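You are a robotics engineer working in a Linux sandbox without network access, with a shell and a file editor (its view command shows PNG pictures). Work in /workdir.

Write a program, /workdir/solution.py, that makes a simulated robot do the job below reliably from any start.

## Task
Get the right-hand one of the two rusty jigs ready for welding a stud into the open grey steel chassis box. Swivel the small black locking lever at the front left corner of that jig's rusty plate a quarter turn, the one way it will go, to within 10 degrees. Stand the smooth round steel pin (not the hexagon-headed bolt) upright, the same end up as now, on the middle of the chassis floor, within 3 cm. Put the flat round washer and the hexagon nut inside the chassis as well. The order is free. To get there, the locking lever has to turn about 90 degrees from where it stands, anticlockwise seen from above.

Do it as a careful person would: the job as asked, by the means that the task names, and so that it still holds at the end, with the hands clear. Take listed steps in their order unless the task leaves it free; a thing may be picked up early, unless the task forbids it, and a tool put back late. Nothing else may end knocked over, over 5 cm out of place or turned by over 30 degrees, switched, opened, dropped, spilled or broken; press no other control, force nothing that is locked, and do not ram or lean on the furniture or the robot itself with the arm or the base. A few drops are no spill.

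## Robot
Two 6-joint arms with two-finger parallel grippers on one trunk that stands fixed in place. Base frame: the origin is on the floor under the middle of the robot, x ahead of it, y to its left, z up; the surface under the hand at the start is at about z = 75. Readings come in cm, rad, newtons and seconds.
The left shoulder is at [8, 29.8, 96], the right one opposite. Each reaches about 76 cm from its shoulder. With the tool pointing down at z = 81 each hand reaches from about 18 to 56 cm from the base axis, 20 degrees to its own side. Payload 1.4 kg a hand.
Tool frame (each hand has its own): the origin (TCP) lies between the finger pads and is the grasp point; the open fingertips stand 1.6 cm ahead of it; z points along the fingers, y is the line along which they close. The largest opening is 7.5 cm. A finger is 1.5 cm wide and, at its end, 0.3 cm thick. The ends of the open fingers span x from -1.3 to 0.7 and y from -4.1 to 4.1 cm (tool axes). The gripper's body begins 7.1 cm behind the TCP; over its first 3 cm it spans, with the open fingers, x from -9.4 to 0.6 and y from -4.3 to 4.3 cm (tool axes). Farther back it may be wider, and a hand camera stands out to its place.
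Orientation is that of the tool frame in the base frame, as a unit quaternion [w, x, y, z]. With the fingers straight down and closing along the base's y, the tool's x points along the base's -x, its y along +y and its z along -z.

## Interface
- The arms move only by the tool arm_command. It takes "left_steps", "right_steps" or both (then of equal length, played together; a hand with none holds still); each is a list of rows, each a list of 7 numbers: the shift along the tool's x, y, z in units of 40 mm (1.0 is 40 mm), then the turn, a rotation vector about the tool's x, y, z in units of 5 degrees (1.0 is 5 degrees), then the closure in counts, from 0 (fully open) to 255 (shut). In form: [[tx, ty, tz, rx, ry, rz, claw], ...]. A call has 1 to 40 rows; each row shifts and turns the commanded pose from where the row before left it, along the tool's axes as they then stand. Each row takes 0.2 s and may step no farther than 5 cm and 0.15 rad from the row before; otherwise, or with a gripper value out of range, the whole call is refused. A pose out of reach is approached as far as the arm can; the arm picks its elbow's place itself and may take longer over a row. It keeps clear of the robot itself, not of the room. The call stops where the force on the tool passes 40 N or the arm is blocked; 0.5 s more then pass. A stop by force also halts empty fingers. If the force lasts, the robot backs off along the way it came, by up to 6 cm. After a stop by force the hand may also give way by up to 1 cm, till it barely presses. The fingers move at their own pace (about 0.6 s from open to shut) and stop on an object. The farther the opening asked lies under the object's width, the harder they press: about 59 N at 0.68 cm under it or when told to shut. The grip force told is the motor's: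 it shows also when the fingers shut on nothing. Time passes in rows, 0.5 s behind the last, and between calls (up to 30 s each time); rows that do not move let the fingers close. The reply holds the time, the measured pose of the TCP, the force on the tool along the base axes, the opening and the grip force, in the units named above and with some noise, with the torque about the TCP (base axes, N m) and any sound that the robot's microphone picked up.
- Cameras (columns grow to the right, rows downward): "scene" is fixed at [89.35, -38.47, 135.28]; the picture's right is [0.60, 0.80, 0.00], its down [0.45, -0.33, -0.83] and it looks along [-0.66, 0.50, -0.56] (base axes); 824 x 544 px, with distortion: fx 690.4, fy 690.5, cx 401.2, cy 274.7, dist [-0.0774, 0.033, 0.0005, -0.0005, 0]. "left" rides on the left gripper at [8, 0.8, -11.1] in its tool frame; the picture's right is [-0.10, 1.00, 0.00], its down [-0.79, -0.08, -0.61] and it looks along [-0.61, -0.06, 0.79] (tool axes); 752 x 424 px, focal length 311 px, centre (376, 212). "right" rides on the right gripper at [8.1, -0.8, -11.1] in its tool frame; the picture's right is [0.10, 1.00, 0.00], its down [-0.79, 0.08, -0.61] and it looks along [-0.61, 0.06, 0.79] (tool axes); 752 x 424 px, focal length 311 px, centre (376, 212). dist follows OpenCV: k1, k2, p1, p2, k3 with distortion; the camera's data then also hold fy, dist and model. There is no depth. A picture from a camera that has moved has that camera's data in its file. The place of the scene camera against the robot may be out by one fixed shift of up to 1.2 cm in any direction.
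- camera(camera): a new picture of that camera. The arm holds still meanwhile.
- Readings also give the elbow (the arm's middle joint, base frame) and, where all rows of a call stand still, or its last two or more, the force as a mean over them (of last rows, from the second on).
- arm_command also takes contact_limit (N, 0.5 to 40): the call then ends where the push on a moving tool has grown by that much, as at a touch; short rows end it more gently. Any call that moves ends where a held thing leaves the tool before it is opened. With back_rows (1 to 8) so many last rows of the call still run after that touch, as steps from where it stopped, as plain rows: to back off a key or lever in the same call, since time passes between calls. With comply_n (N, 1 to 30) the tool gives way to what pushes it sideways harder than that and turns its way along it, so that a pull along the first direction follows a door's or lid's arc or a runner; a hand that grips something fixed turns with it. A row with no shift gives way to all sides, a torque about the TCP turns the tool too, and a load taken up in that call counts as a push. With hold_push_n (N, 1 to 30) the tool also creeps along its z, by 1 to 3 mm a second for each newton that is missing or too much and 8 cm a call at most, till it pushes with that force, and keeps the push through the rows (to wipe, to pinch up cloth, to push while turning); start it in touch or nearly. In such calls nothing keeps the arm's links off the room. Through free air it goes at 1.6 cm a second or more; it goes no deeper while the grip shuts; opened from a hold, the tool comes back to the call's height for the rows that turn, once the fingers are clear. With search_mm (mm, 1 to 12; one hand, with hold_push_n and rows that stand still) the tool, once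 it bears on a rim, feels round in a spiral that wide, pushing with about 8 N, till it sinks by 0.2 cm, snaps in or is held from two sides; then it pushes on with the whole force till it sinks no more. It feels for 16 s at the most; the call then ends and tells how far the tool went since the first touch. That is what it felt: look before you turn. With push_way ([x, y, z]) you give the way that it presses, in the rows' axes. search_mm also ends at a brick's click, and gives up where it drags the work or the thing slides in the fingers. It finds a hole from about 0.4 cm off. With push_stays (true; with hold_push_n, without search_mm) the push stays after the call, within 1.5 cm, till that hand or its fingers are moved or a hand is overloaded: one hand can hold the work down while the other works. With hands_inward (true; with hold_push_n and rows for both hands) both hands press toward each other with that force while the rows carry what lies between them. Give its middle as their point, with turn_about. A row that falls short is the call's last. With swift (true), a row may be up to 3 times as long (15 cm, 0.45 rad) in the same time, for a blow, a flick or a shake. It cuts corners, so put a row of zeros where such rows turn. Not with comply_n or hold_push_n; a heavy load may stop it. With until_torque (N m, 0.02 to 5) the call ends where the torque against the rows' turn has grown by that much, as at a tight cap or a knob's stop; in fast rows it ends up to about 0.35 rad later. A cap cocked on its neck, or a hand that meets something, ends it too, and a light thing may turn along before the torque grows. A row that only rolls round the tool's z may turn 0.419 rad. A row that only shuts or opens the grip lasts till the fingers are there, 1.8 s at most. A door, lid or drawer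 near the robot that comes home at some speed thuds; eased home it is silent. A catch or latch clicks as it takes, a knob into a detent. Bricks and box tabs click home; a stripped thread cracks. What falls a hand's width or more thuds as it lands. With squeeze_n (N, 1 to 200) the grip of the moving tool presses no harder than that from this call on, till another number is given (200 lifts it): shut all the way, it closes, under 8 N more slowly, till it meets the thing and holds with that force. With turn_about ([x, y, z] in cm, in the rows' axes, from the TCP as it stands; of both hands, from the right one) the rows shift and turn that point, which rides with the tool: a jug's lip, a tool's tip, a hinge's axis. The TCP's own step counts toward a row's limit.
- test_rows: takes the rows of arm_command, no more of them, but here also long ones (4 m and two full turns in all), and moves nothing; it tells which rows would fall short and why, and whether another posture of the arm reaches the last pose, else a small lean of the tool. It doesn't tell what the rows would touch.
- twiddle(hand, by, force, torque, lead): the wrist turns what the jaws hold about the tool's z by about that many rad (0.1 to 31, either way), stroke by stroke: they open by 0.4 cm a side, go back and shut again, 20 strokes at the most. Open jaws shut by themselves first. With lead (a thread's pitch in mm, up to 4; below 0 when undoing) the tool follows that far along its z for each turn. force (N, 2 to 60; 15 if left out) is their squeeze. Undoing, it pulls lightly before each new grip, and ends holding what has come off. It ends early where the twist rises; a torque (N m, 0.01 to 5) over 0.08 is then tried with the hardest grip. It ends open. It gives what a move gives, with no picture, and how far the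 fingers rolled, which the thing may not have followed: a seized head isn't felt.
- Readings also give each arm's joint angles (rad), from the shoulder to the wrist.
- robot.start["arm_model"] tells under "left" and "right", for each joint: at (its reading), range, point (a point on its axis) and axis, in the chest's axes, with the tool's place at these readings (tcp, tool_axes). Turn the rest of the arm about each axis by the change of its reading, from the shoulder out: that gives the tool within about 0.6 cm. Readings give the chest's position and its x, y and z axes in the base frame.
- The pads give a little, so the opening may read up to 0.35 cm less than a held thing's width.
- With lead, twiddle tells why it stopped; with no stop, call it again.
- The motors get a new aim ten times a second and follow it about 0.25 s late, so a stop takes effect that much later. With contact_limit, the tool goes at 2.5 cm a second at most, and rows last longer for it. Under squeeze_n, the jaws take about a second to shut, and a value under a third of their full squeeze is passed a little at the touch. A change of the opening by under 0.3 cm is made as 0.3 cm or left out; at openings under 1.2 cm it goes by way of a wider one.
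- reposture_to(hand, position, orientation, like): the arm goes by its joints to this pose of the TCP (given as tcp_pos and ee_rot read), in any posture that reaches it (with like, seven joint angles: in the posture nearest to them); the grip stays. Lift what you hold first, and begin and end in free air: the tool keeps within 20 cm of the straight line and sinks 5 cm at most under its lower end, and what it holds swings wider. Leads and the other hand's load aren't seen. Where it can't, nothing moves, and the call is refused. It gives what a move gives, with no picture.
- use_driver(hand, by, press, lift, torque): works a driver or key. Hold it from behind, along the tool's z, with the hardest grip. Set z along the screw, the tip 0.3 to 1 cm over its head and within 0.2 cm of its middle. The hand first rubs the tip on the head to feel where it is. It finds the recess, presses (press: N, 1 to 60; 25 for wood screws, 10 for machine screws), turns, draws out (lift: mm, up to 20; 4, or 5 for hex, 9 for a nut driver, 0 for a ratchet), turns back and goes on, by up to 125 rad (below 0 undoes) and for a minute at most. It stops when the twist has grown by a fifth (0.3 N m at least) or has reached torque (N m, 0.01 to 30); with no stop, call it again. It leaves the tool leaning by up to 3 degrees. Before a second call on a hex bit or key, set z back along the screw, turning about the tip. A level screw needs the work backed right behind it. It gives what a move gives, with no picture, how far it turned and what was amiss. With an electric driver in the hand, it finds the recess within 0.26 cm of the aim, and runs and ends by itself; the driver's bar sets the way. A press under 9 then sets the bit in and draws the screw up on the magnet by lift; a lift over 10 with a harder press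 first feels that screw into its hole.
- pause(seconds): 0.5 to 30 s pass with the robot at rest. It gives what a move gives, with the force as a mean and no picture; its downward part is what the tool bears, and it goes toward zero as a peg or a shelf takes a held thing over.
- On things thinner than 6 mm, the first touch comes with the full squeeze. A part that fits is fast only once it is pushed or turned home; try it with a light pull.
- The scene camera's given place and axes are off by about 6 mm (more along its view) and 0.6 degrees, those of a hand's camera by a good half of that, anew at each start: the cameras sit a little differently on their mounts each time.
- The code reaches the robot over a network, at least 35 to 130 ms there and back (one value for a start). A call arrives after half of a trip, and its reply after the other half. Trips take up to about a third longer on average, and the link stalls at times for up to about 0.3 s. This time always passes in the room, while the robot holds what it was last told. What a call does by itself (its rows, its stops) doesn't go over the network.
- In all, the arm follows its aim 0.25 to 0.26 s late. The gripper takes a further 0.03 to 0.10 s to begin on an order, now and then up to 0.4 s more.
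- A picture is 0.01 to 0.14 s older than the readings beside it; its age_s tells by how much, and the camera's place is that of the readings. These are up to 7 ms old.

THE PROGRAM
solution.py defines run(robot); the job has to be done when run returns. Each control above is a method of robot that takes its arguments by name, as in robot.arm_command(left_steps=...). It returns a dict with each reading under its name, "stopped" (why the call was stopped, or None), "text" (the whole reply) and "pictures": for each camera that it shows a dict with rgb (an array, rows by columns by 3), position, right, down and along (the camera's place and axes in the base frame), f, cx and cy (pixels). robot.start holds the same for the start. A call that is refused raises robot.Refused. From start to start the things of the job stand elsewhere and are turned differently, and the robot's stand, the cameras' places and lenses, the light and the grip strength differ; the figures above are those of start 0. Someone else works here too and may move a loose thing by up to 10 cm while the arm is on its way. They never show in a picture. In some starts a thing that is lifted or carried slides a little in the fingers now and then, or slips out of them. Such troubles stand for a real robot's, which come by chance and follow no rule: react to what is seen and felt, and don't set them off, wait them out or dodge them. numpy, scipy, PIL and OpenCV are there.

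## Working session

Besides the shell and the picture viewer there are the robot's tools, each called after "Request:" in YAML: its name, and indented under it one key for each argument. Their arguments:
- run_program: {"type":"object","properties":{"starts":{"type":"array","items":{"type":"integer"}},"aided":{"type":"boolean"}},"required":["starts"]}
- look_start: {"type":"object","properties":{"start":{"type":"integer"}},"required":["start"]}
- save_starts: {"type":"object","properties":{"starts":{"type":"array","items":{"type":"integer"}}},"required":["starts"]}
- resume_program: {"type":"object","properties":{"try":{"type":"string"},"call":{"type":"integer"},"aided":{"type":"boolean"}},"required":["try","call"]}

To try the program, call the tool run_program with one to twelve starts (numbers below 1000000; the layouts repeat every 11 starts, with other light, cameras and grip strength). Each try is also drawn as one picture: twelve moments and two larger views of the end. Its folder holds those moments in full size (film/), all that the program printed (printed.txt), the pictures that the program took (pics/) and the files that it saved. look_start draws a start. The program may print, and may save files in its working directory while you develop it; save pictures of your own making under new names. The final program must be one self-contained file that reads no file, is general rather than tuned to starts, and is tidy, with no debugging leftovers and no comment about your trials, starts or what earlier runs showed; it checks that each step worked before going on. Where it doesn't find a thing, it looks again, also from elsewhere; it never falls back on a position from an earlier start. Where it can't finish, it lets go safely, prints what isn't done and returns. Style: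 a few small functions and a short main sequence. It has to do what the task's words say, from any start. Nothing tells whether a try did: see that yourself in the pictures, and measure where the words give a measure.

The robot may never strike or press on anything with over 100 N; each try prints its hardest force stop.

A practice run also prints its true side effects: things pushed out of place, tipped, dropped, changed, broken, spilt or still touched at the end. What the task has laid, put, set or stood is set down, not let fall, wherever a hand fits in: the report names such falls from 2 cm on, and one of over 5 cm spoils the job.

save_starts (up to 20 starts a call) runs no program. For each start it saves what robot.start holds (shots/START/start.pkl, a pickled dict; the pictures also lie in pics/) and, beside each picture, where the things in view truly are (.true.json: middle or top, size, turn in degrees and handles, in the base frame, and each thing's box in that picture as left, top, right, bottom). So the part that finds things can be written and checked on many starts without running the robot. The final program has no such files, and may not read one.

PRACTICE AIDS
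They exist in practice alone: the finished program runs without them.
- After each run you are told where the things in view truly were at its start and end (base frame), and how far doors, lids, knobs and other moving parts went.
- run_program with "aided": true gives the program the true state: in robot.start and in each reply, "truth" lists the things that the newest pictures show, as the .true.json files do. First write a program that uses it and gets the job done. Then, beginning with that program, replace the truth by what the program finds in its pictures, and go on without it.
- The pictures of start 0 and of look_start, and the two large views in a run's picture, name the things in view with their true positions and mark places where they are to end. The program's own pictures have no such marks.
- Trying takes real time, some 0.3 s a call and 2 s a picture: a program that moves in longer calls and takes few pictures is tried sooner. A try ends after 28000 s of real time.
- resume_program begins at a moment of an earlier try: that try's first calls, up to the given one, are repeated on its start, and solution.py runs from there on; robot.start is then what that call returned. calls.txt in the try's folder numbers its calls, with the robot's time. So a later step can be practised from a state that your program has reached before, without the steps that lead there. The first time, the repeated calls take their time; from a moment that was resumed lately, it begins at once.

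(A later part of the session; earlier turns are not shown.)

```bash
cd /workdir && ls && cat mk.sh && wc -l src/*.py && cat src/a_head.py src/b_shapes.py
```

```text
H.py
armlib.py
ba.py
cr.py
cr2.py
dev_collect.py
dev_wrap.py
ed.py
fallen.pkl
fl.py
kin.py
lg.sh
lib.py
ly.py
man.py
mk.sh
mont.py
moves.py
ortho.py
pics
runs
shots
solution.py
src
src_old
start0
t0.py
t1.py
t10.py
t11.py
t12.py
t13.py
t14.py
t15.py
t16.py
t17.py
t18.py
t19.py
t2.py
t20.py
t21.py
t22.py
t23.py
t24.py
t25.py
t26.py
t27.py
t28.py
t29.py
t3.py
t30.py
t31.py
t32.py
t33.py
t4.py
t5.py
t6.py
t7.py
t8.py
t9.py
v
vis.py
vis2.py
x1.py
x2.py
x3.py
x4.py
x5.py
x6.py
x7.py
x8.py
zm.py
cat src/*.py > solution.py; [ "$1" = clean ] || cat dev_wrap.py $1 >> solution.py; python3 -c "import solution"
   45 src/a_head.py
   92 src/b_shapes.py
  113 src/c_see.py
  158 src/d_arm.py
  178 src/e_bench.py
  149 src/f_plan.py
  165 src/g_job.py
  900 total
"""Get the right-hand welding jig ready: pin, nut and washer into the chassis, locking lever turned.

Things are found by matching their outlines to the edges in several pictures. Each picture is
first levelled by the bench's straight edges and placed by the jig, which also tells how far the
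hand truly is from where its motors read. Lengths are in cm; a pose is (x, y, z of the foot, yaw).
"""
from collections import namedtuple
from functools import cache
from itertools import product, starmap
from operator import itemgetter

import cv2
import numpy as np
from scipy.spatial.transform import Rotation

TABLE, PLATE, FLOOR = 75.0, 80.0, 80.25  # heights of the bench, the rusty plate, the chassis floor
CLEAR, TRAVEL = 94.0, 100.0              # heights at which a carried thing and an empty hand travel
WIDE_OPEN = 7.5
UP = np.array([0.0, 0.0, 1.0])
first = itemgetter(0)


class Trouble(Exception):
    """A step did not go as it should."""


def spin(rotvec):
    return Rotation.from_rotvec(rotvec).as_matrix()


def facing(yaw, tilt, lean=0.0):
    """Tool axes with the fingers down, swung forward by tilt toward yaw and sideways by lean."""
    return Rotation.from_euler("ZXY", [yaw, lean, np.pi - tilt]).as_matrix()


def beside(pose, x, y, z=0.0):
    """A point given in a thing's own axes."""
    return pose[:3] + spin(UP * pose[3]) @ (x, y, z)


def apart(a, b):
    """The level distance between places."""
    return np.linalg.norm(a[..., :2] - b[..., :2], axis=-1)


# ---- Shapes. An outline has rows of: point, direction, side it shows to, radius of a round flank.

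def line(a, b, count, side=(0, 0, 0), radius=0.0):
    a, b = np.array(a, float), np.array(b, float)
    way = (b - a) / np.linalg.norm(b - a)
    return [[*(a + (b - a) * (i + 0.5) / count), *way, *side, radius] for i in range(count)]


def chain(corners, count):
    return [row for a, b in zip(corners, corners[1:]) for row in line(a, b, count)]


def rod(a, b, radius, count):
    return line(a, b, count, radius=radius) + line(a, b, count, radius=-radius)


def ring(radius, z, sides, count=1, near_half=False, at=(0, 0)):
    """A level regular polygon with this inner radius; many sides make a circle."""
    turns = np.linspace(0, 2 * np.pi, sides + 1)
    corners = np.c_[np.cos(turns), np.sin(turns), 0 * turns] * radius / np.cos(np.pi / sides)
    return [row for a, b in zip(corners, corners[1:])
            for row in line(a + (*at, z), b + (*at, z), count, (a + b) * near_half)]


def moved(outline, axes, origin):
    rows = np.array(outline)
    return np.c_[rows[:, :3] @ axes.T + origin, rows[:, 3:6] @ axes.T, rows[:, 6:9] @ axes.T,
                 rows[:, 9]].tolist()


def streak(view, poses):
    """How far a lying shank's highlight stands out at its weakest places, and how uneven it is."""
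    middle, left, right = (view.shade(line((-2.85, 0, 0.6), (1.8, 0, 0.8), 32, radius=radius), poses)
                           for radius in (0, 0.6, -0.6))
    quarters = (middle - np.maximum(left, right)).reshape(-1, 4, 8).mean(2)
    ends = middle.mean(1)[:, None] - view.shade(line((-6.8, 0, 0.5), (7.2, 0, 1), 2), poses)
    return np.sort(np.c_[quarters, ends])[:, :2].mean(1), abs(np.diff(middle)).mean(1)


def bolt(view, poses):
    return 1 + np.log(np.maximum(streak(view, poses)[0], 0.005)) / 4


def fallen_pin(view, poses):
    """An even streak, without the bolt's threads, that ends at a dark cap."""
    bright, uneven = streak(view, poses)
    cap, bare = (view.shade(rod((x, 0, 0.8), (x + 1, 0, 0.8), 0.65, 3), poses).mean(1) for x in (1.85, -4.2))
    signs = 3 * bright - 7.5 * uneven, 1.2 - cap / (bare + 0.02), 0.3 + view.match(PIN_ENDS, poses)
    return 1 + np.log(np.maximum(signs, 0.02)).sum(0) / 4


def leaning_pin(pitch):
    cap = ring(0.74, 5.8, 16) + ring(0.84, 4.75, 16, 1, True) + rod((0, 0, 4.8), (0, 0, 5.7), 0.86, 2)
    shank = rod((0, 0, 0.1), (0, 0, 4), 0.58, 8) + ring(0.5, 0, 12, 1, True)
    return [moved(outline, spin((0, pitch, 0)), UP * np.sin(pitch) / 2) for outline in (cap, shank)]


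PIN_ENDS = [line((-2.9, -0.3, 0.75), (-2.9, 0.3, 0.75), 3) + line((1.85, -0.4, 1.15), (1.85, 0.4, 1.15), 4),
            rod((1.9, 0, 0.8), (2.9, 0, 0.8), 0.9, 3) + line((2.9, -0.7, 1), (2.9, 0.7, 1), 4)
            + line((1.85, -1.5, 0.8), (1.85, 1.5, 0.8), 2)]
# A shape is a list of outlines, all of which have to show, or a function that rates poses.
SHAPES = {
    "pin": [ring(0.71, 5.8, 6, 3) + ring(0.8, 4.75, 6, 3, True),
            rod((0, 0, 0.1), (0, 0, 3.2), 0.58, 7) + ring(0.5, 0, 12, 1, True)],
    "nut": [ring(0.845, 0.76, 6, 3) + ring(0.845, 0.05, 6, 2, True), ring(0.39, 0.84, 12)],
    "washer": [ring(1.19, 0.25, 20), ring(0.62, 0.25, 14)],
    "fallen pin": fallen_pin,
}
POST = ring(1.15, 0, 16, 1, True) + rod((0, 0, 0), (0, 0, 1.8), 1.28, 3) + ring(0.58, 3.15, 10)
HANDLE = rod((0.8, 0, 2.67), (3.4, 0, 2.67), 0.38, 8) + line((3.67, -0.3, 2.67), (3.67, 0.3, 2.67), 3)
# The jig is measured from the foot of the lever's post.
JIG = (POST + line((-1, -34, 0), (-1, 8, 0), 20) + line((2, 11.7, 0), (8, 11.7, 0), 5)
       + line((-2.62, 4, -4.13), (-2.62, 15, -4.13), 7) + line((-1, 17.17, -4.13), (20, 17.17, -4.13), 9)
       + ring(1.56, -4.13, 10, at=(1.37, 13.48))
       + chain([(0.73, 1.48, 3), (2.15, 1.48, 6.87), (4.9, 1.48, 6.87)], 4)
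       + chain([(0.73, 2.02, 3), (2.15, 2.02, 6.87), (4.9, 2.02, 6.87)], 4)
       + chain([(-2.27, -24.28, 0), (-2.27, -24.28, 5.03), (3.3, -24.28, 5.03)], 4)
       + chain([(-2.27, -23.43, 0), (-2.27, -23.43, 5.03), (3.3, -23.43, 5.03)], 4))
CHASSIS = (line((-7.75, -16, 6.7), (-7.75, 16, 6.7), 14) + line((-7, -16, 6.7), (-7, 8, 6.7), 10)
           + line((7.65, -16, 8.7), (7.65, 16, 8.7), 16)
           + chain([(-7.75, 16.7, 6.6), (-0.7, 16.7, 8.95), (7.65, 16.7, 9.0)], 7)
           + chain([(-7.75, -16.7, 6.7), (0.5, -16.7, 7.8), (7.65, -16.7, 7.8)], 7)
           + [row for s in (1, -1) for row in
              line((7.55 * s, -16, 0.25), (7.55 * s, 16, 0.25), 10, (-s, 0, 0))
              + line((-7, 16.55 * s, 0.25), (7, 16.55 * s, 0.25), 8, (0, -s, 0))])
# The open fingers, in tool axes.
FINGERS = [row for s in (1, -1) for row in
           chain([(0.6, 4.01 * s, 1.5), (0.6, 4.55 * s, -1.4), (0.6, 5.86 * s, -4.45)], 7)
           + line((-0.85, 3.75 * s, 1.2), (-3.87, 3.75 * s, -3.3), 12) + line((0.6, 4 * s, 1), (0.6, 4 * s, -5), 4)
           + line((0.6, 3.85 * s, 1.6), (0.6, 4.05 * s, 1.6), 2) + line((0.6, 4.3 * s, -6.3), (0.6, 5.8 * s, -6.3), 3)]
```

```bash
cd /workdir && cat src/c_see.py src/d_arm.py
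```

```text
# ---- Seeing

def grid(middle, reach, step):
    """All points within reach of the middle, axis by axis."""
    axes = [m + step * np.arange(-round(r / step), round(r / step) + 1) for m, r in zip(middle, reach)]
    return np.stack(np.meshgrid(*axes), -1).reshape(-1, len(axes))


def climb(rate, tries, step):
    """The best-rated point near the tries, and its rating: a random search that narrows down."""
    random, step = np.random.default_rng(0), np.array(step, float)
    for keep in (150, 80, 40, 20, 10, 5, 3, 2, 1):
        ratings = np.concatenate([rate(tries[i:i + 2000]) for i in range(0, len(tries), 2000)])
        best = tries[np.argsort(-ratings)[:keep]]
        near = best[random.integers(len(best), size=300 + 12 * keep)]
        tries = np.r_[best, near + random.normal(size=near.shape) * step]
        step *= 0.65
    return best[0], float(ratings.max())


class View:
    """A picture's edges, with the camera's place and axes."""

    def __init__(self, picture):
        self.lens = np.array([[picture["f"], 0, picture["cx"] - 0.5],
                              [0, picture.get("fy", picture["f"]), picture["cy"] - 0.5], [0, 0, 1]])
        self.place = np.array(picture["position"], float)
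        self.axes = Rotation.from_matrix(np.c_[picture["right"], picture["down"], picture["along"]]).as_matrix()
        self.rgb = cv2.undistort(picture["rgb"], self.lens, np.array(picture.get("dist", [0] * 5), float))
        self.grey = np.float32(self.rgb).min(2) / 255
        smooth = cv2.GaussianBlur(np.float32(self.rgb), (0, 0), 0.8)
        slope = (cv2.Scharr(smooth, -1, 1, 0) + 1j * cv2.Scharr(smooth, -1, 0, 1)) / 32
        edge = (slope ** 2).mean(2)  # squared, so light-to-dark and dark-to-light count alike
        edge /= 1.6 * np.sqrt((abs(edge) + 1e-6) * (cv2.GaussianBlur(abs(edge), (0, 0), 2.5) + 1.4))
        self.edges = np.float32(np.dstack([edge.real, edge.imag]))

    def level(self, reach, on_hand):
        """Turn the camera's axes till the straight edges in the picture run along the base's axes."""
        found = cv2.createLineSegmentDetector().detect(cv2.cvtColor(self.rgb, cv2.COLOR_RGB2GRAY))[0]
        if found is None:
            raise Trouble("the picture shows nothing")
        ends = found.reshape(-1, 2, 2)
        length = np.linalg.norm(ends[:, 0] - ends[:, 1], axis=1)
        rays = np.dstack([ends, np.ones((len(ends), 2))]) @ np.linalg.inv(self.lens).T
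        across, down = abs(rays[..., 0].mean(1)), rays[..., 1].mean(1)
        gripper = on_hand & (down > -0.17) & (across < 0.54 + 1.1 * down)
        self.segments, use = rays[~gripper], (length > 20) & ~gripper
        rays, length = rays[use] @ self.axes.T, length[use]
        rays /= np.linalg.norm(rays, axis=2, keepdims=True)
        normal, middle = np.cross(rays[:, 0], rays[:, 1]), rays.mean(1)

        def rate(turns, slack):
            axes = spin(turns).transpose(0, 2, 1)
            off = (abs(normal @ axes) / np.sqrt(1.001 - (middle @ axes) ** 2)).min(2) * self.lens[0, 0]
            return (length / (1 + (off / (0.6 + slack * length)) ** 2)).sum(1) - 15000 * (turns ** 2).sum(1)

        turn, _ = climb(lambda t: rate(t, 0.012), grid([0] * 3, [reach] * 3, 0.02), [0.015] * 3)
        turn, _ = climb(lambda t: rate(t, 0.004), turn[None], [0.005] * 3)
        self.axes = spin(turn) @ self.axes

    def sticks(self, height):
        """Poses along the picture's finger-long straight edges, both ways, were they at this height."""
        rays = self.segments @ self.axes.T
        rays = rays[(rays[..., 2] < -0.1).all(1)]
        a, b = (self.place + rays * (height - self.place[2]) / rays[..., 2:]).transpose(1, 0, 2)
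        poses = np.c_[(a + b) / 2, np.arctan2(*(b - a).T[1::-1])][abs(np.linalg.norm(b - a, axis=1) - 4) < 2]
        return np.r_[poses, poses + (0, 0, 0, np.pi)]

    def trace(self, outline, poses):
        """An outline at each pose: pixels and edge normals (as complex numbers), and which rows show."""
        rows, poses = np.float32(outline), np.float32(poses - (*self.place, 0))
        point, way, side = ((rows[:, k] + 1j * rows[:, k + 1]) * np.exp(1j * poses[:, 3:]) for k in (0, 3, 6))
        x, y, z = point.real + poses[:, :1], point.imag + poses[:, 1:2], rows[:, 2] + poses[:, 2:3]
        camera = np.float32(self.lens @ self.axes.T)
        u, v, depth = (a * x + b * y + c * z for a, b, c in camera)
        du, dv, deeper = (a * way.real + b * way.imag + c * rows[:, 5] for a, b, c in camera)
        depth = np.maximum(depth, 1e-3)
        pixel = (u + 1j * v) / depth
        normal = 1j * (du + 1j * dv - pixel * deeper)
        normal /= abs(normal) + 1e-6
        pixel += normal * rows[:, 9] * float(self.lens[0, 0]) / depth
        return pixel, normal, side.real * x + side.imag * y + rows[:, 8] * z <= 0

    def shade(self, outline, poses):
        pixel = self.trace(outline, poses)[0]
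        return cv2.remap(self.grey, np.dstack([pixel.real, pixel.imag]), None, cv2.INTER_LINEAR, borderValue=1)

    def match(self, shape, poses):
        """How well a shape lies on the picture's edges at each pose, from 0 to about 1."""
        if callable(shape):
            return shape(self, poses)
        joint = 1.0
        for outline in shape:
            pixel, normal, shows = self.trace(outline, poses)
            edge = cv2.remap(self.edges, np.dstack([pixel.real, pixel.imag]), None, cv2.INTER_LINEAR)
            fit = ((edge[..., 0] - 1j * edge[..., 1]) * normal ** 2).real
            joint = joint * np.maximum((fit * shows).sum(1) / shows.sum(1), 0.01)
        return joint ** (1 / len(shape))

    def align(self, marks, reach):
        """Shift the camera till an outline in the base frame lies on its edges; gives the shift."""
        off, match = climb(lambda offs: self.match([marks], offs) - 0.03 * ((offs / reach) ** 2).sum(1),
                           grid([0] * 4, (reach, reach, reach, 0), reach / 10), (0.15, 0.15, 0.15, 0))
        shift = -off[:3] * (match > 0.17)
        self.place += shift
        return shift


def find(views, shape, tries, step):
    """The pose at which a shape matches best, judged by the two views that show it best."""
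    return climb(lambda poses: np.sort([v.match(shape, poses) for v in views], 0)[-2:].mean(0), tries, step)


# ---- Moving

class Arm:
    """One arm. Poses in and out are true ones: the motors' readings, corrected by what was seen."""

    def __init__(self, robot, side):
        self.robot, self.side, self.reply = robot, side, robot.start
        self.model = {key: np.array(value, float) for key, value in robot.start["arm_model"][side].items()}
        self.chest = np.array(robot.start["chest position"])
        self.base = self.chest + self.model["point"][0]
        self.aim, self.gap = self.read("joint angles"), WIDE_OPEN
        self.shift, self.twist = np.zeros(3), np.eye(3)
        self.tried = []  # x, y and yaw of each grasp begun
        view, (tcp, axes) = View(robot.camera(camera=side)["pictures"][side]), self.pose()
        view.place, view.axes = axes.T @ (view.place - tcp), axes.T @ view.axes
        fingers, _ = find([view], [FINGERS], grid([0] * 4, (0.9, 0.9, 1.35, 0), 0.15), (0.1, 0.1, 0.1, 0))
        self.eye, self.eye_axes = view.place - fingers[:3], view.axes

    def read(self, name):
        return np.array(self.reply[f"{self.side}_{name}"], float)

    def pose(self):
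        axes = Rotation.from_quat(np.roll(self.read("ee_rot"), -1)).as_matrix()
        return self.read("tcp_pos") + self.shift, axes @ self.twist

    def bearing(self, point):
        return np.arctan2(point[1] - self.base[1], point[0] - self.base[0])

    def forward(self, joints):
        """The tool's place and axes as they would read at these joint angles, and their Jacobian."""
        turn, origin, pivots, hinges = np.eye(3), self.chest, [], []
        for point, axis, angle in zip(self.model["point"], self.model["axis"], joints - self.model["at"]):
            pivots.append(turn @ point + origin)
            hinges.append(turn @ axis)
            turn = turn @ spin(axis * angle)
            origin = pivots[-1] - turn @ point
        tcp = turn @ self.model["tcp"] + origin
        return tcp, turn @ self.model["tool_axes"].T, np.c_[np.cross(hinges, tcp - pivots) / 20, hinges].T

    def solve(self, tcp, axes, margin=0.05):
        """Joint angles for a pose, or None where they would come nearer than margin to their ends."""
        joints = np.array([0, 0.5, 0, 1.5, 0.8, 1.57, 0])
        for _ in range(40):
            place, turn, jacobian = self.forward(joints)
            off = np.r_[(tcp - self.shift - place) / 20,
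                        Rotation.from_matrix(axes @ (turn @ self.twist).T).as_rotvec()]
            if np.linalg.norm(off) < 1e-4:
                low, high = self.model["range"].T
                return joints if np.minimum(joints - low, high - joints)[high > low].min() > margin else None
            step = jacobian.T @ np.linalg.solve(jacobian @ jacobian.T + 1e-3 * np.eye(6), off)
            joints = joints + step / max(1, abs(step).max() / 0.4)
        return None

    def reach(self, tcp, axes):
        """Joint angles for a pose, with the tool leaning outward no more than it must."""
        hinge = spin(UP * self.bearing(tcp)) @ (0, -1, 0)
        for lean in np.arange(0, 1.0, 0.05):
            joints = self.solve(np.array(tcp, float), spin(hinge * lean) @ axes)
            if joints is not None:
                return joints
        raise Trouble(f"the {self.side} arm cannot reach {np.round(tcp)}")

    def play(self, path, pace=3.0, **options):
        """Run through a list of joint angles at pace cm a row; tells why it stopped, if it did."""
        rows, claw = [], 255 * (1 - self.gap / WIDE_OPEN)
        for goal in path:
            tcp, axes, _ = self.forward(self.aim)
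            way = max(np.linalg.norm(self.forward(goal)[0] - tcp), 36 * np.linalg.norm(goal - self.aim))
            for joints in np.linspace(self.aim, goal, int(way / pace) + 2)[1:]:
                to, turned, _ = self.forward(joints)
                turn = Rotation.from_matrix(axes.T @ turned).as_rotvec(degrees=True)
                rows.append(np.r_[axes.T @ (to - tcp) / 4, turn / 5, claw].tolist())
                tcp, axes = to, turned
            self.aim = goal
        rows.append([0.0] * 6 + [claw])
        for i in range(0, len(rows), 40):
            self.reply = self.robot.arm_command(**{f"{self.side}_steps": rows[i:i + 40]}, **options)
            if self.reply["stopped"] or "out of reach" in self.reply["text"]:
                self.aim = self.read("joint angles")
                return self.reply["stopped"] or "out of reach"
        return None

    def move(self, points, axes, pace=3.0):
        stopped = self.play([self.reach(point, axes) for point in points], pace)
        if stopped:
            raise Trouble(f"the {self.side} arm was stopped: {stopped}")

    def rise(self, top=TRAVEL):
        (x, y, z), axes = self.pose()
        self.move([(x, y, height) for height in (*np.arange(z + 3, top - 2, 4), top)], axes)

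    def park(self):
        self.gap = WIDE_OPEN
        self.move([(20, self.base[1], TRAVEL)], facing(0, 0))

    def withdraw(self):
        self.grip(max(self.gap, self.read("opening") + 0.6) if self.gap < 3 else self.gap)
        self.rise()
        self.park()

    def steer(self, tcp, axes):
        """One step toward a pose, with the command led ahead by as much as each joint lags."""
        joints = self.read("joint angles")
        off, lag = self.reach(tcp, axes) - joints, self.aim - joints
        lag = np.where((abs(off) > 0.002) & (lag * np.sign(off) < 0.003), 0.003 * np.sign(off), lag)
        stopped = self.play([joints + off + lag], 1.0)
        if stopped:
            raise Trouble(f"the {self.side} arm was stopped: {stopped}")

    def nudge(self, ways):
        """Shift the command, so that the hand goes on pressing on what it touches."""
        here, axes = self.pose()
        self.play([self.aim + self.reach(here + way, axes) - self.reach(here, axes) for way in ways], 0.5)

    def settle(self, tcp, axes, within):
        for _ in range(12):
            self.steer(tcp, axes)
            if np.linalg.norm(self.pose()[0] - tcp) < within:
                return
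        if np.linalg.norm(self.pose()[0] - tcp) > 3 * within:
            raise Trouble(f"the {self.side} hand did not get to {np.round(tcp)}")

    def sink(self, tcp, axes, beyond=-0.1, slant=0):
        """Go down in ever smaller steps, this far beyond a pose; tells whether the hand is borne."""
        pushes, stalled = [self.read("ft_force")[2]], False
        for _ in range(40):
            here = self.pose()[0]
            height = here[2] - tcp[2]
            if height < -beyond:
                return False
            if stalled:
                self.nudge([-0.2 * UP])
            else:
                self.steer(tcp + (UP + slant) * (height - max(0.4 * height, 0.2)), axes)
            stalled = here[2] - self.pose()[0][2] < 0.07
            if not stalled:
                pushes.append(self.read("ft_force")[2])
            elif self.read("ft_force")[2] > np.median(pushes) + 3:
                return True
        raise Trouble(f"the {self.side} hand does not come down")

    def grip(self, gap, **options):
        self.gap = gap
        self.play([self.aim] * 2, **options)

    def look(self, marks=None):
        """A new, levelled view from the hand, which also corrects the hand's pose."""
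        view = View(self.robot.camera(camera=self.side)["pictures"][self.side])
        tcp, axes = self.pose()
        view.axes = axes @ self.eye_axes
        view.level(0.1, True)
        self.twist = Rotation.from_matrix(self.twist @ axes.T @ view.axes @ self.eye_axes.T).as_matrix()
        view.place = tcp + self.pose()[1] @ self.eye
        if marks:
            self.shift += view.align(marks, 1.5)
        return view
```

```bash
cd /workdir && cat src/e_bench.py src/f_plan.py
```

```text
# ---- The bench

# Blocks to keep clear of, as (x from, x to, y from, y to, top).
PLATES = [(-1, 40, -39, 11.7, 0), (14.6, 40, 22, 60, 0),
          (-2.6, 40, 2.7, 17.2, -4.1), (-0.3, 40, -45, -32.5, -4.1), (7.7, 40, 20.3, 35, -4.1)]
FITTINGS = [(-1.3, 1.3, -1.3, 1.3, 3.2), (0.2, 4.9, 1.5, 2, 6.9), (6, 7, -8, -7, 4.5),    # post, stops
            (-2.3, 3.3, -24.3, -23.4, 5), (1.4, 4, -31, -24.8, 3),
            (8.1, 15, 4.4, 11, 7), (9.8, 18, 6.2, 9.2, 13), (5, 20, -38, -31, 11.7),      # clamps
            (-11, -6, -9, -7, -3), (-6, 6, -9, -7, 2.3), (-11, -3, -41, -39, -4.3),       # leads
            (-11, 0, 25.5, 28.5, -4.3), (-7.5, 5.5, 31.7, 55, 3.6)]                       # pedal
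WALLS = [(-7.8, -7, -16.8, 16.8, 6.7), (7.5, 7.8, -16.8, 16.8, 9),
         (-7.8, 7.8, 16.5, 16.8, 9), (-7.8, 7.8, -16.8, -16.5, 9)]
TRUNK = [(-15, 16.2, -43, 43, 87.4)]
BULK = {"pin": (-0.9, 0.9, -0.9, 0.9, 5.8), "fallen pin": (-2.9, 2.9, -0.8, 0.8, 1.6),
        "nut": (-0.9, 0.9, -0.9, 0.9, 0.9), "washer": (-1.2, 1.2, -1.2, 1.2, 0.3),
        "bolt": (-2.9, 2.9, -0.8, 0.8, 1.7), "leaning pin": (-0.6, 4, -0.9, 0.9, 6)}
LEAST_MATCH = {"washer": 0.55, "nut": 0.45, "pin": 0.46}


def within(pose, points):
    """Points of the base frame in a thing's own axes."""
    return (points - pose[:3]) @ spin(UP * pose[3])


def overlook(arm, spot, height, tilt):
    """Bring the hand to where its camera has a spot in view."""
    yaw = arm.bearing(spot)
    arm.move([beside(np.r_[spot[:2], height, yaw], -9, 0)], facing(yaw, tilt))


class Bench:
    """Where the jig, its lever, the chassis and the loose things are, as last seen."""

    def __init__(self, robot):
        self.robot, self.arms = robot, [Arm(robot, "left"), Arm(robot, "right")]
        self.jig = self.lever = self.chassis = self.marks = self.pitch = None
        self.things, self.last_seen = {}, {}

    def survey(self, sidestep):
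        """Look from all round and find everything anew."""
        views = []
        for arm in self.arms:
            arm.shift = np.zeros(3)
            for y in (0.3 * arm.base[1], 0.8 * arm.base[1]):
                arm.move([(21, y + sidestep, TRAVEL)], facing(0, 0))
                views.append(arm.look())
            arm.park()
        self.find_jig(views)
        views.append(View(self.robot.camera(camera="scene")["pictures"]["scene"]))
        views[-1].level(0.04, False)
        self.marks = moved(JIG, np.eye(3), self.jig[:3])
        for view in views:
            view.align(self.marks, 3)
        self.find_chassis(views, beside(self.jig, 15, -13))
        self.marks += moved(CHASSIS, spin(UP * self.chassis[3]), self.chassis[:3])
        for arm in self.arms:
            overlook(arm, self.chassis + (0, sidestep, 0, 0), TRAVEL, 0)
            views.append(arm.look(self.marks))
            arm.park()
        self.find_lever(views)
        if not self.find_standing(views, 0):
            views += self.look_closer(sidestep)
            self.find_standing(views, 0.08)
        self.find_lying(views)
        if not any("pin" in name for name in self.things):
            self.find_leaning(views)

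    def look_closer(self, sidestep):
        """Views from low down, all along the plate's front edge."""
        for arm, places in zip(self.arms, ((22, 12, 2), (-30, -20, -10))):
            for y in places:
                arm.move([beside(self.jig, -4, y + sidestep, z) for z in (14, 9)], facing(0, 0))
                yield arm.look(self.marks)
            arm.withdraw()

    def find_jig(self, views):
        everywhere = grid((35, 8, PLATE, 0), (15, 22, 1, 0), 0.5)
        sightings = [find([view], [JIG], everywhere, (0.3, 0.3, 0.3, 0)) for view in views]
        sightings = [pose for pose, match in sightings if match > 0.4]
        if not sightings:
            raise Trouble("the jig is not to be seen")
        self.jig = np.r_[np.median(sightings, 0)[:2], PLATE, 0]

    def find_chassis(self, views, near):
        tries = [grid((*near, yaw), (11, 11, 0, 0), 0.5) for yaw in np.arange(-0.6, 0.61, 0.05)]
        pose, match = find(views, [CHASSIS], np.concatenate(tries), (0.3, 0.3, 0, 0.02))
        if match < 0.35:
            raise Trouble("the chassis is not to be seen")
        self.chassis = pose

    def find_lever(self, views):
        tries = grid(self.jig + (0, 0, 0, 0.75 * np.pi), (0, 0, 0, 1), 0.02)
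        self.lever, _ = find(views, [HANDLE], tries, (0, 0, 0, 0.02))

    def find_standing(self, views, leeway):
        """Tells whether washer, nut and upright pin are found; near its last place, a thing gets leeway."""
        tries, step = grid(self.jig + (8, -3, 0, 0), (19, 42, 0, 0), 0.3), (0.15, 0.15, 0.03, 0.3)
        tries[:, 2] = self.ground(tries[:, :3])
        tries = np.r_[tries, grid(self.jig + (0, -15, TABLE - PLATE, 0), (1.2, 18, 0, 0), 0.3)]
        tries[:, 3] = np.random.default_rng(0).uniform(0, np.pi / 3, len(tries))
        self.things = {}
        for name, least in LEAST_MATCH.items():
            pose, match = find(views, SHAPES[name], tries, step)
            if match > least:
                self.last_seen[name] = pose
            elif name in self.last_seen and name != "pin":
                pose, match = find(views, SHAPES[name], tries[apart(tries, self.last_seen[name]) < 11], step)
                match += leeway
            if match > least:
                self.things[name] = pose
                tries = tries[apart(tries, pose) > 1.6]
        return len(self.things) == len(LEAST_MATCH)

    def find_lying(self, views):
        """Find the bolt, and the pin if it has fallen over; where the bolt first lay, the pin is doubted."""
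        tries = np.concatenate([view.sticks(ground + 0.6) for view in views for ground in (TABLE, PLATE)])
        tries = tries[abs(tries[:, 2] - self.ground(tries[:, :3])) < 2]
        tries = np.repeat(tries[(abs(tries[:, :2] - self.jig[:2] - (7, -3)) < (18, 35)).all(1)], 40, 0)
        tries[:, 2] = self.ground(tries[:, :3])
        tries[:, :2] += np.random.default_rng(0).normal(0, 0.5, (len(tries), 2))
        step = (0.2, 0.2, 0, 0.05)
        if "pin" not in self.things:
            elsewhere = apart(tries, self.last_seen.get("bolt", np.zeros(2))) > 2.5
            for where, least in ((tries, 0.8), (tries[elsewhere], 0.68)):
                pose, match = find(views, fallen_pin, where, step)
                if match > least:
                    self.things["fallen pin"], tries = pose, tries[apart(tries, pose) > 2.5]
                    break
        pose, match = find(views, bolt, tries, step)
        if match > 0.71:
            self.things["bolt"] = pose
            self.last_seen.setdefault("bolt", pose)

    def find_leaning(self, views):
        """Find the pin if it leans on the plate's front edge."""
        least = 0.43
        for pitch in np.radians(range(16, 41, 4)):
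            tries = grid(self.jig + (-1.8, -12, TABLE - PLATE, 0), (0.3, 24, 0, 0.9), 0.3)
            tries[:, 0] -= 5.3 * np.sin(pitch) * np.cos(tries[:, 3])
            pose, match = find(views, leaning_pin(pitch), tries, (0.15, 0.15, 0.03, 0.15))
            if match > least:
                self.things["leaning pin"], self.pitch, least = pose, pitch, match

    def ground(self, points):
        """The height of the surface under each point."""
        x, y, _ = within(self.jig, points).T
        over = [(x > x0) & (x < x1) & (y > y0) & (y < y1) for x0, x1, y0, y1, _ in PLATES]
        return np.select([self.inside(points), *over], [FLOOR, *(PLATE + block[4] for block in PLATES)], TABLE)

    def inside(self, points):
        return (abs(within(self.chassis, points)[..., :2]) < (7.6, 16.6)).all(-1)

    def room(self, points, but, foot, underneath):
        """How far the points stay from all that rises above the height foot, but for one thing.

        The space under the rusty plate counts as free only with underneath.
        """
        groups = [(self.jig, PLATES + FITTINGS), (self.chassis, WALLS), (np.zeros(4), TRUNK),
                  (self.lever, [(0, 3.7, -0.4, 0.4, 3.1)])]
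        groups += [(pose, [BULK[name]]) for name, pose in self.things.items() if name != but]
        gaps = []
        for pose, blocks in groups:
            (x, y, z), (x0, x1, y0, y1, top) = within(pose, points).T[..., None], np.transpose(blocks)
            below = [np.minimum(top, 0) - 1.4 - z] * underneath
            each = np.max([x0 - x, x - x1, y0 - y, y - y1, z - top, *below], 0).min(0)
            gaps.extend(each[pose[2] + top > foot + 0.15])
        return min(gaps)

    def done(self):
        """The parts of the job that the pictures show as done."""
        done = {name for name, pose in self.things.items() if self.inside(pose[:3])}
        if "pin" in done and apart(self.things["pin"], self.chassis) > 2.3:
            done.remove("pin")
        if abs(self.lever[3] - np.pi) < np.radians(7):
            done.add("lever")
        return done


# ---- Planning

# A way to hold a thing: its width there, how far along its x, the fingertips' height above its foot,
# how far the thing rises above them, the squeeze (a round thing would shoot out of a hard one), how far
# the thing leans and, where shut fingers serve as a hook, how far behind the thing they go.
Hold = namedtuple("Hold", "thing width along height depth squeeze pitch behind", defaults=[0, 0])
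UPRIGHT = {"pin": Hold("pin", 1.65, 0, 4.2, 1.6, 18), "nut": Hold("nut", 1.65, 0, 0, 0.8, 200),
           "washer": Hold("washer", 2.4, 0, 0, 0.3, 200)}
BY_CAP = Hold("fallen pin", 1.65, 2.35, 0, 1.6, 18)
BY_SHANK = [Hold("fallen pin", 1.2, along, 0, 1.2, 10) for along in (0, -1.2, -2.4)]
BACKHAND, RIGHTING = np.radians([-25, 87])  # the tilt at a lying pin's cap, and the swing that rights it
TILTS, ALL_ROUND = np.radians(np.arange(-10, 41, 5)), np.radians(np.arange(0, 360, 5))
LENGTHWISE = np.radians([-30, -15, 0, 15, 30, 150, 165, 180, 195, 210])

# A finger along the tool's z: how far back its x reaches, and its thickness.
FINGER = [(1.6, -0.6, 0.3), (0.8, -1.2, 0.5), (0, -1.8, 0.7), (-1.5, -2.9, 1), (-2.4, -3.6, 1.3),
          (-3.3, -4.3, 1.6), (-4.8, -6.3, 2.3), (-6.3, -9.4, 2.3)]
PAD = np.array([(x, 0, z) for z in np.linspace(-1.4, 1.6, 31) for x in np.arange(0.6, 0.67 * z - 1.75, -0.1)])
BODY = np.r_[grid((-4.4, 0, -7.1), (5, 4.5, 0), 1.1), grid((-5, 0, -15.7), (7, 3.5, 3.5), 3.5)]
CAMERA = [(4.5, 0, -11)] + [(8.9 + 1.8 * np.cos(a), y, 1.8 * np.sin(a) - 12.3)
                            for a in ALL_ROUND[::9] for y in (-2, 0, 2)]


@cache
def hand(gap):
    """Points all over the hand, in the tool's axes."""
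    fingers = [(x, side * (gap / 2 + out), z) for z, back, thick in FINGER
               for x in np.linspace(back, 0.6, 6) for out in (0, thick) for side in (1, -1)]
    return np.r_[BODY, CAMERA, fingers, [(0, 0, 1.6)]]


class Grasp:
    """How an arm's hand stands at a thing: turned against it, swung forward by tilt and sideways by lean."""

    def __init__(self, arm, hold, pose, turn, tilt, lean=0.0):
        self.arm, self.hold, self.pose, self.turn, self.tilt, self.lean = arm, hold, pose, turn, tilt, lean
        self.frame = Rotation.from_euler("ZY", [pose[3], hold.pitch]).as_matrix()
        self.axes = self.frame @ facing(turn, tilt, lean)
        self.gap = hold.width + 1.3 if hold.width else 0
        way_up = UP - self.axes[:, 1] * self.axes[2, 1]  # along the pads' faces
        self.slant = way_up / way_up[2] - UP
        self.roll = np.arccos(np.cos(pose[3] + turn - arm.bearing(pose)))

    def tcp(self):
        hold, pad = self.hold, PAD @ self.axes.T @ self.frame
        tip = pad[:, 2].min() - abs(np.sin(self.lean)) * (self.gap / 2 + 0.3)
        x, y, _ = pad[pad[:, 2] < tip + hold.depth].mean(0)
        spot = beside(self.pose, *spin((0, hold.pitch, 0)) @ (hold.along, 0, hold.height))
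        return spot - self.frame @ (x, y, tip) + (hold.behind, 0, 0)

    def above(self, height):
        return self.tcp() + UP * height + self.slant * min(height, 4.5)

    def room(self, bench, points):
        return bench.room(points, self.hold.thing, self.pose[2], self.gap == 0)

    def hand_points(self):
        points = self.tcp() + hand(self.gap) @ self.axes.T
        return np.r_[points, points + 2.5 * (UP + self.slant)] if self.lean else points

    def room_after(self, bench, way):
        """The room that the hand and the thing have when both are shifted."""
        x0, x1, y0, y1, _ = BULK[self.hold.thing]
        thing = [beside(self.pose, x, y, 0.5) for x in (x0, 0, x1) for y in (y0, y1)]
        return self.room(bench, np.r_[self.hand_points(), thing] + way)

    def cost(self, bench):
        """Low where the hand has room, an easy posture and a free view, and has not tried the like before."""
        arm, thing = self.arm, self.hold.thing
        cost = 4 * np.exp(-2 * self.room(bench, self.hand_points())) + 0.02 * apart(self.pose, arm.base)
        cost += abs(self.tilt) + 2 * abs(self.lean) + 0.3 * self.roll
        if self.pose is bench.things.get(thing):
            sightline = np.linspace(self.pose[:3] + UP, self.above(3) + self.axes @ arm.eye, 20)
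            cost += self.room(bench, sightline[4:]) < 0
            cost += 0.6 * abs(np.sin(3 * self.turn)) * (0 < self.hold.width < 2) - self.hold.behind
            cost += sum(np.exp(-apart(self.pose, old.pose) ** 2 / 4 - 3 * ((self.axes - old.axes) ** 2).sum())
                        for old in arm.tried)
        return cost

    def in_reach(self):
        return all(self.arm.solve(self.tcp() + UP * z, self.axes, 0.1) is not None for z in (0, 2))


def ranked(bench, *choices):
    """The possible grasps with these arms, holds, poses, turns, tilts and leans: (cost, grasp), best first."""
    grasps = [grasp for grasp in starmap(Grasp, product(*choices)) if grasp.roll < 1.95]
    costed = sorted(((grasp.cost(bench), grasp) for grasp in grasps), key=first)
    return ((cost, grasp) for cost, grasp in costed if cost < 8 and grasp.in_reach())


def best(bench, *choices):
    return next(ranked(bench, *choices), (np.inf, None))


def into_chassis(bench, take):
    """The best grasp to set a thing down with: the pin upright in the middle, the others clear of it."""
    if "pin" in take.hold.thing:
        hold, places, tilt = UPRIGHT["pin"], [(0, 0)], take.tilt + RIGHTING * (take.hold is BY_CAP)
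    else:
        hold, places, tilt = take.hold, [(-2.5, y) for y in (-11, -7, 7, 11)], np.clip(take.tilt, 0.15, 0.35)
    spots = [np.r_[beside(bench.chassis, x, y, FLOOR - PLATE), 0] for x, y in places]
    return best(bench, [take.arm], [hold], spots, ALL_ROUND, [tilt])


def into_the_open(bench, take):
    """The best grasp to lay the fallen pin down with, where a hand has room to take it by its cap."""
    spots = [bench.jig + (-7, y, TABLE - PLATE, way * np.pi / 2) for y in range(-30, 24, 3) for way in (1, -1)]
    ways = [(np.inf, None)]
    for later, again in ranked(bench, bench.arms, [BY_CAP], spots, [0], [BACKHAND]):
        cost, give = best(bench, [take.arm], [take.hold], [again.pose], [np.pi * (take.turn > 1)], [take.tilt])
        ways.append((cost + later + 1, give))
    return min(ways, key=first)


def carries(bench, goal, holds, turns, tilts, leans=(0,)):
    """For each arm and tilt, the best way to take a thing to a goal: (cost, grasp, goal)."""
    for arm, tilt in product(bench.arms, tilts):
        cost, take = best(bench, [arm], holds, [bench.things[holds[0].thing]], turns, [tilt], leans)
        if take:
            yield cost + goal(bench, take)[0], take, goal


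def plan(bench, name):
    """The best next move with a thing: a grasp and its goal, or a hook, which has none."""
    if name == "pin" and "fallen pin" in bench.things:
        name = "fallen pin"
        ways = [*carries(bench, into_chassis, [BY_CAP], [0], BACKHAND + np.radians([-4, 0, 5])),
                *carries(bench, into_the_open, BY_SHANK, LENGTHWISE, TILTS[::2], (-0.4, -0.2, 0, 0.2, 0.4))]
    elif name == "pin" and "leaning pin" in bench.things:
        name = "leaning pin"
        holds = [UPRIGHT["pin"]._replace(thing=name, along=-0.4, height=4.6, pitch=bench.pitch)]
        ways = [*carries(bench, into_chassis, holds, ALL_ROUND, TILTS + 0.2)]
    elif name in bench.things:
        ways = [*carries(bench, into_chassis, [UPRIGHT[name]], ALL_ROUND, TILTS if name == "pin" else TILTS[:-2])]
    else:
        raise Trouble(f"the {name} is not to be seen")
    pose = bench.things[name]
    x, y, z, _ = pose - bench.jig
    if BULK[name][4] < 2 and x > -4.5 and -39 < y < 12 and z < -2:
        hooks = [Hold(name, 0, 0, 0, 0.5, 0, behind=behind) for behind in (0.4, 1, 1.7)]
        cost, hook = best(bench, bench.arms, hooks, [pose], LENGTHWISE + np.pi / 2 - pose[3], TILTS[:7:2],
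                          np.linspace(-0.8, 0.8, 11))
        ways.append((cost + (10 if "pin" in name else 3.5), hook, None))
    _, grasp, goal = min(ways + [(np.inf, None, None)], key=first)
    if not grasp:
        raise Trouble(f"neither hand can get at the {name}")
    return grasp, goal
```

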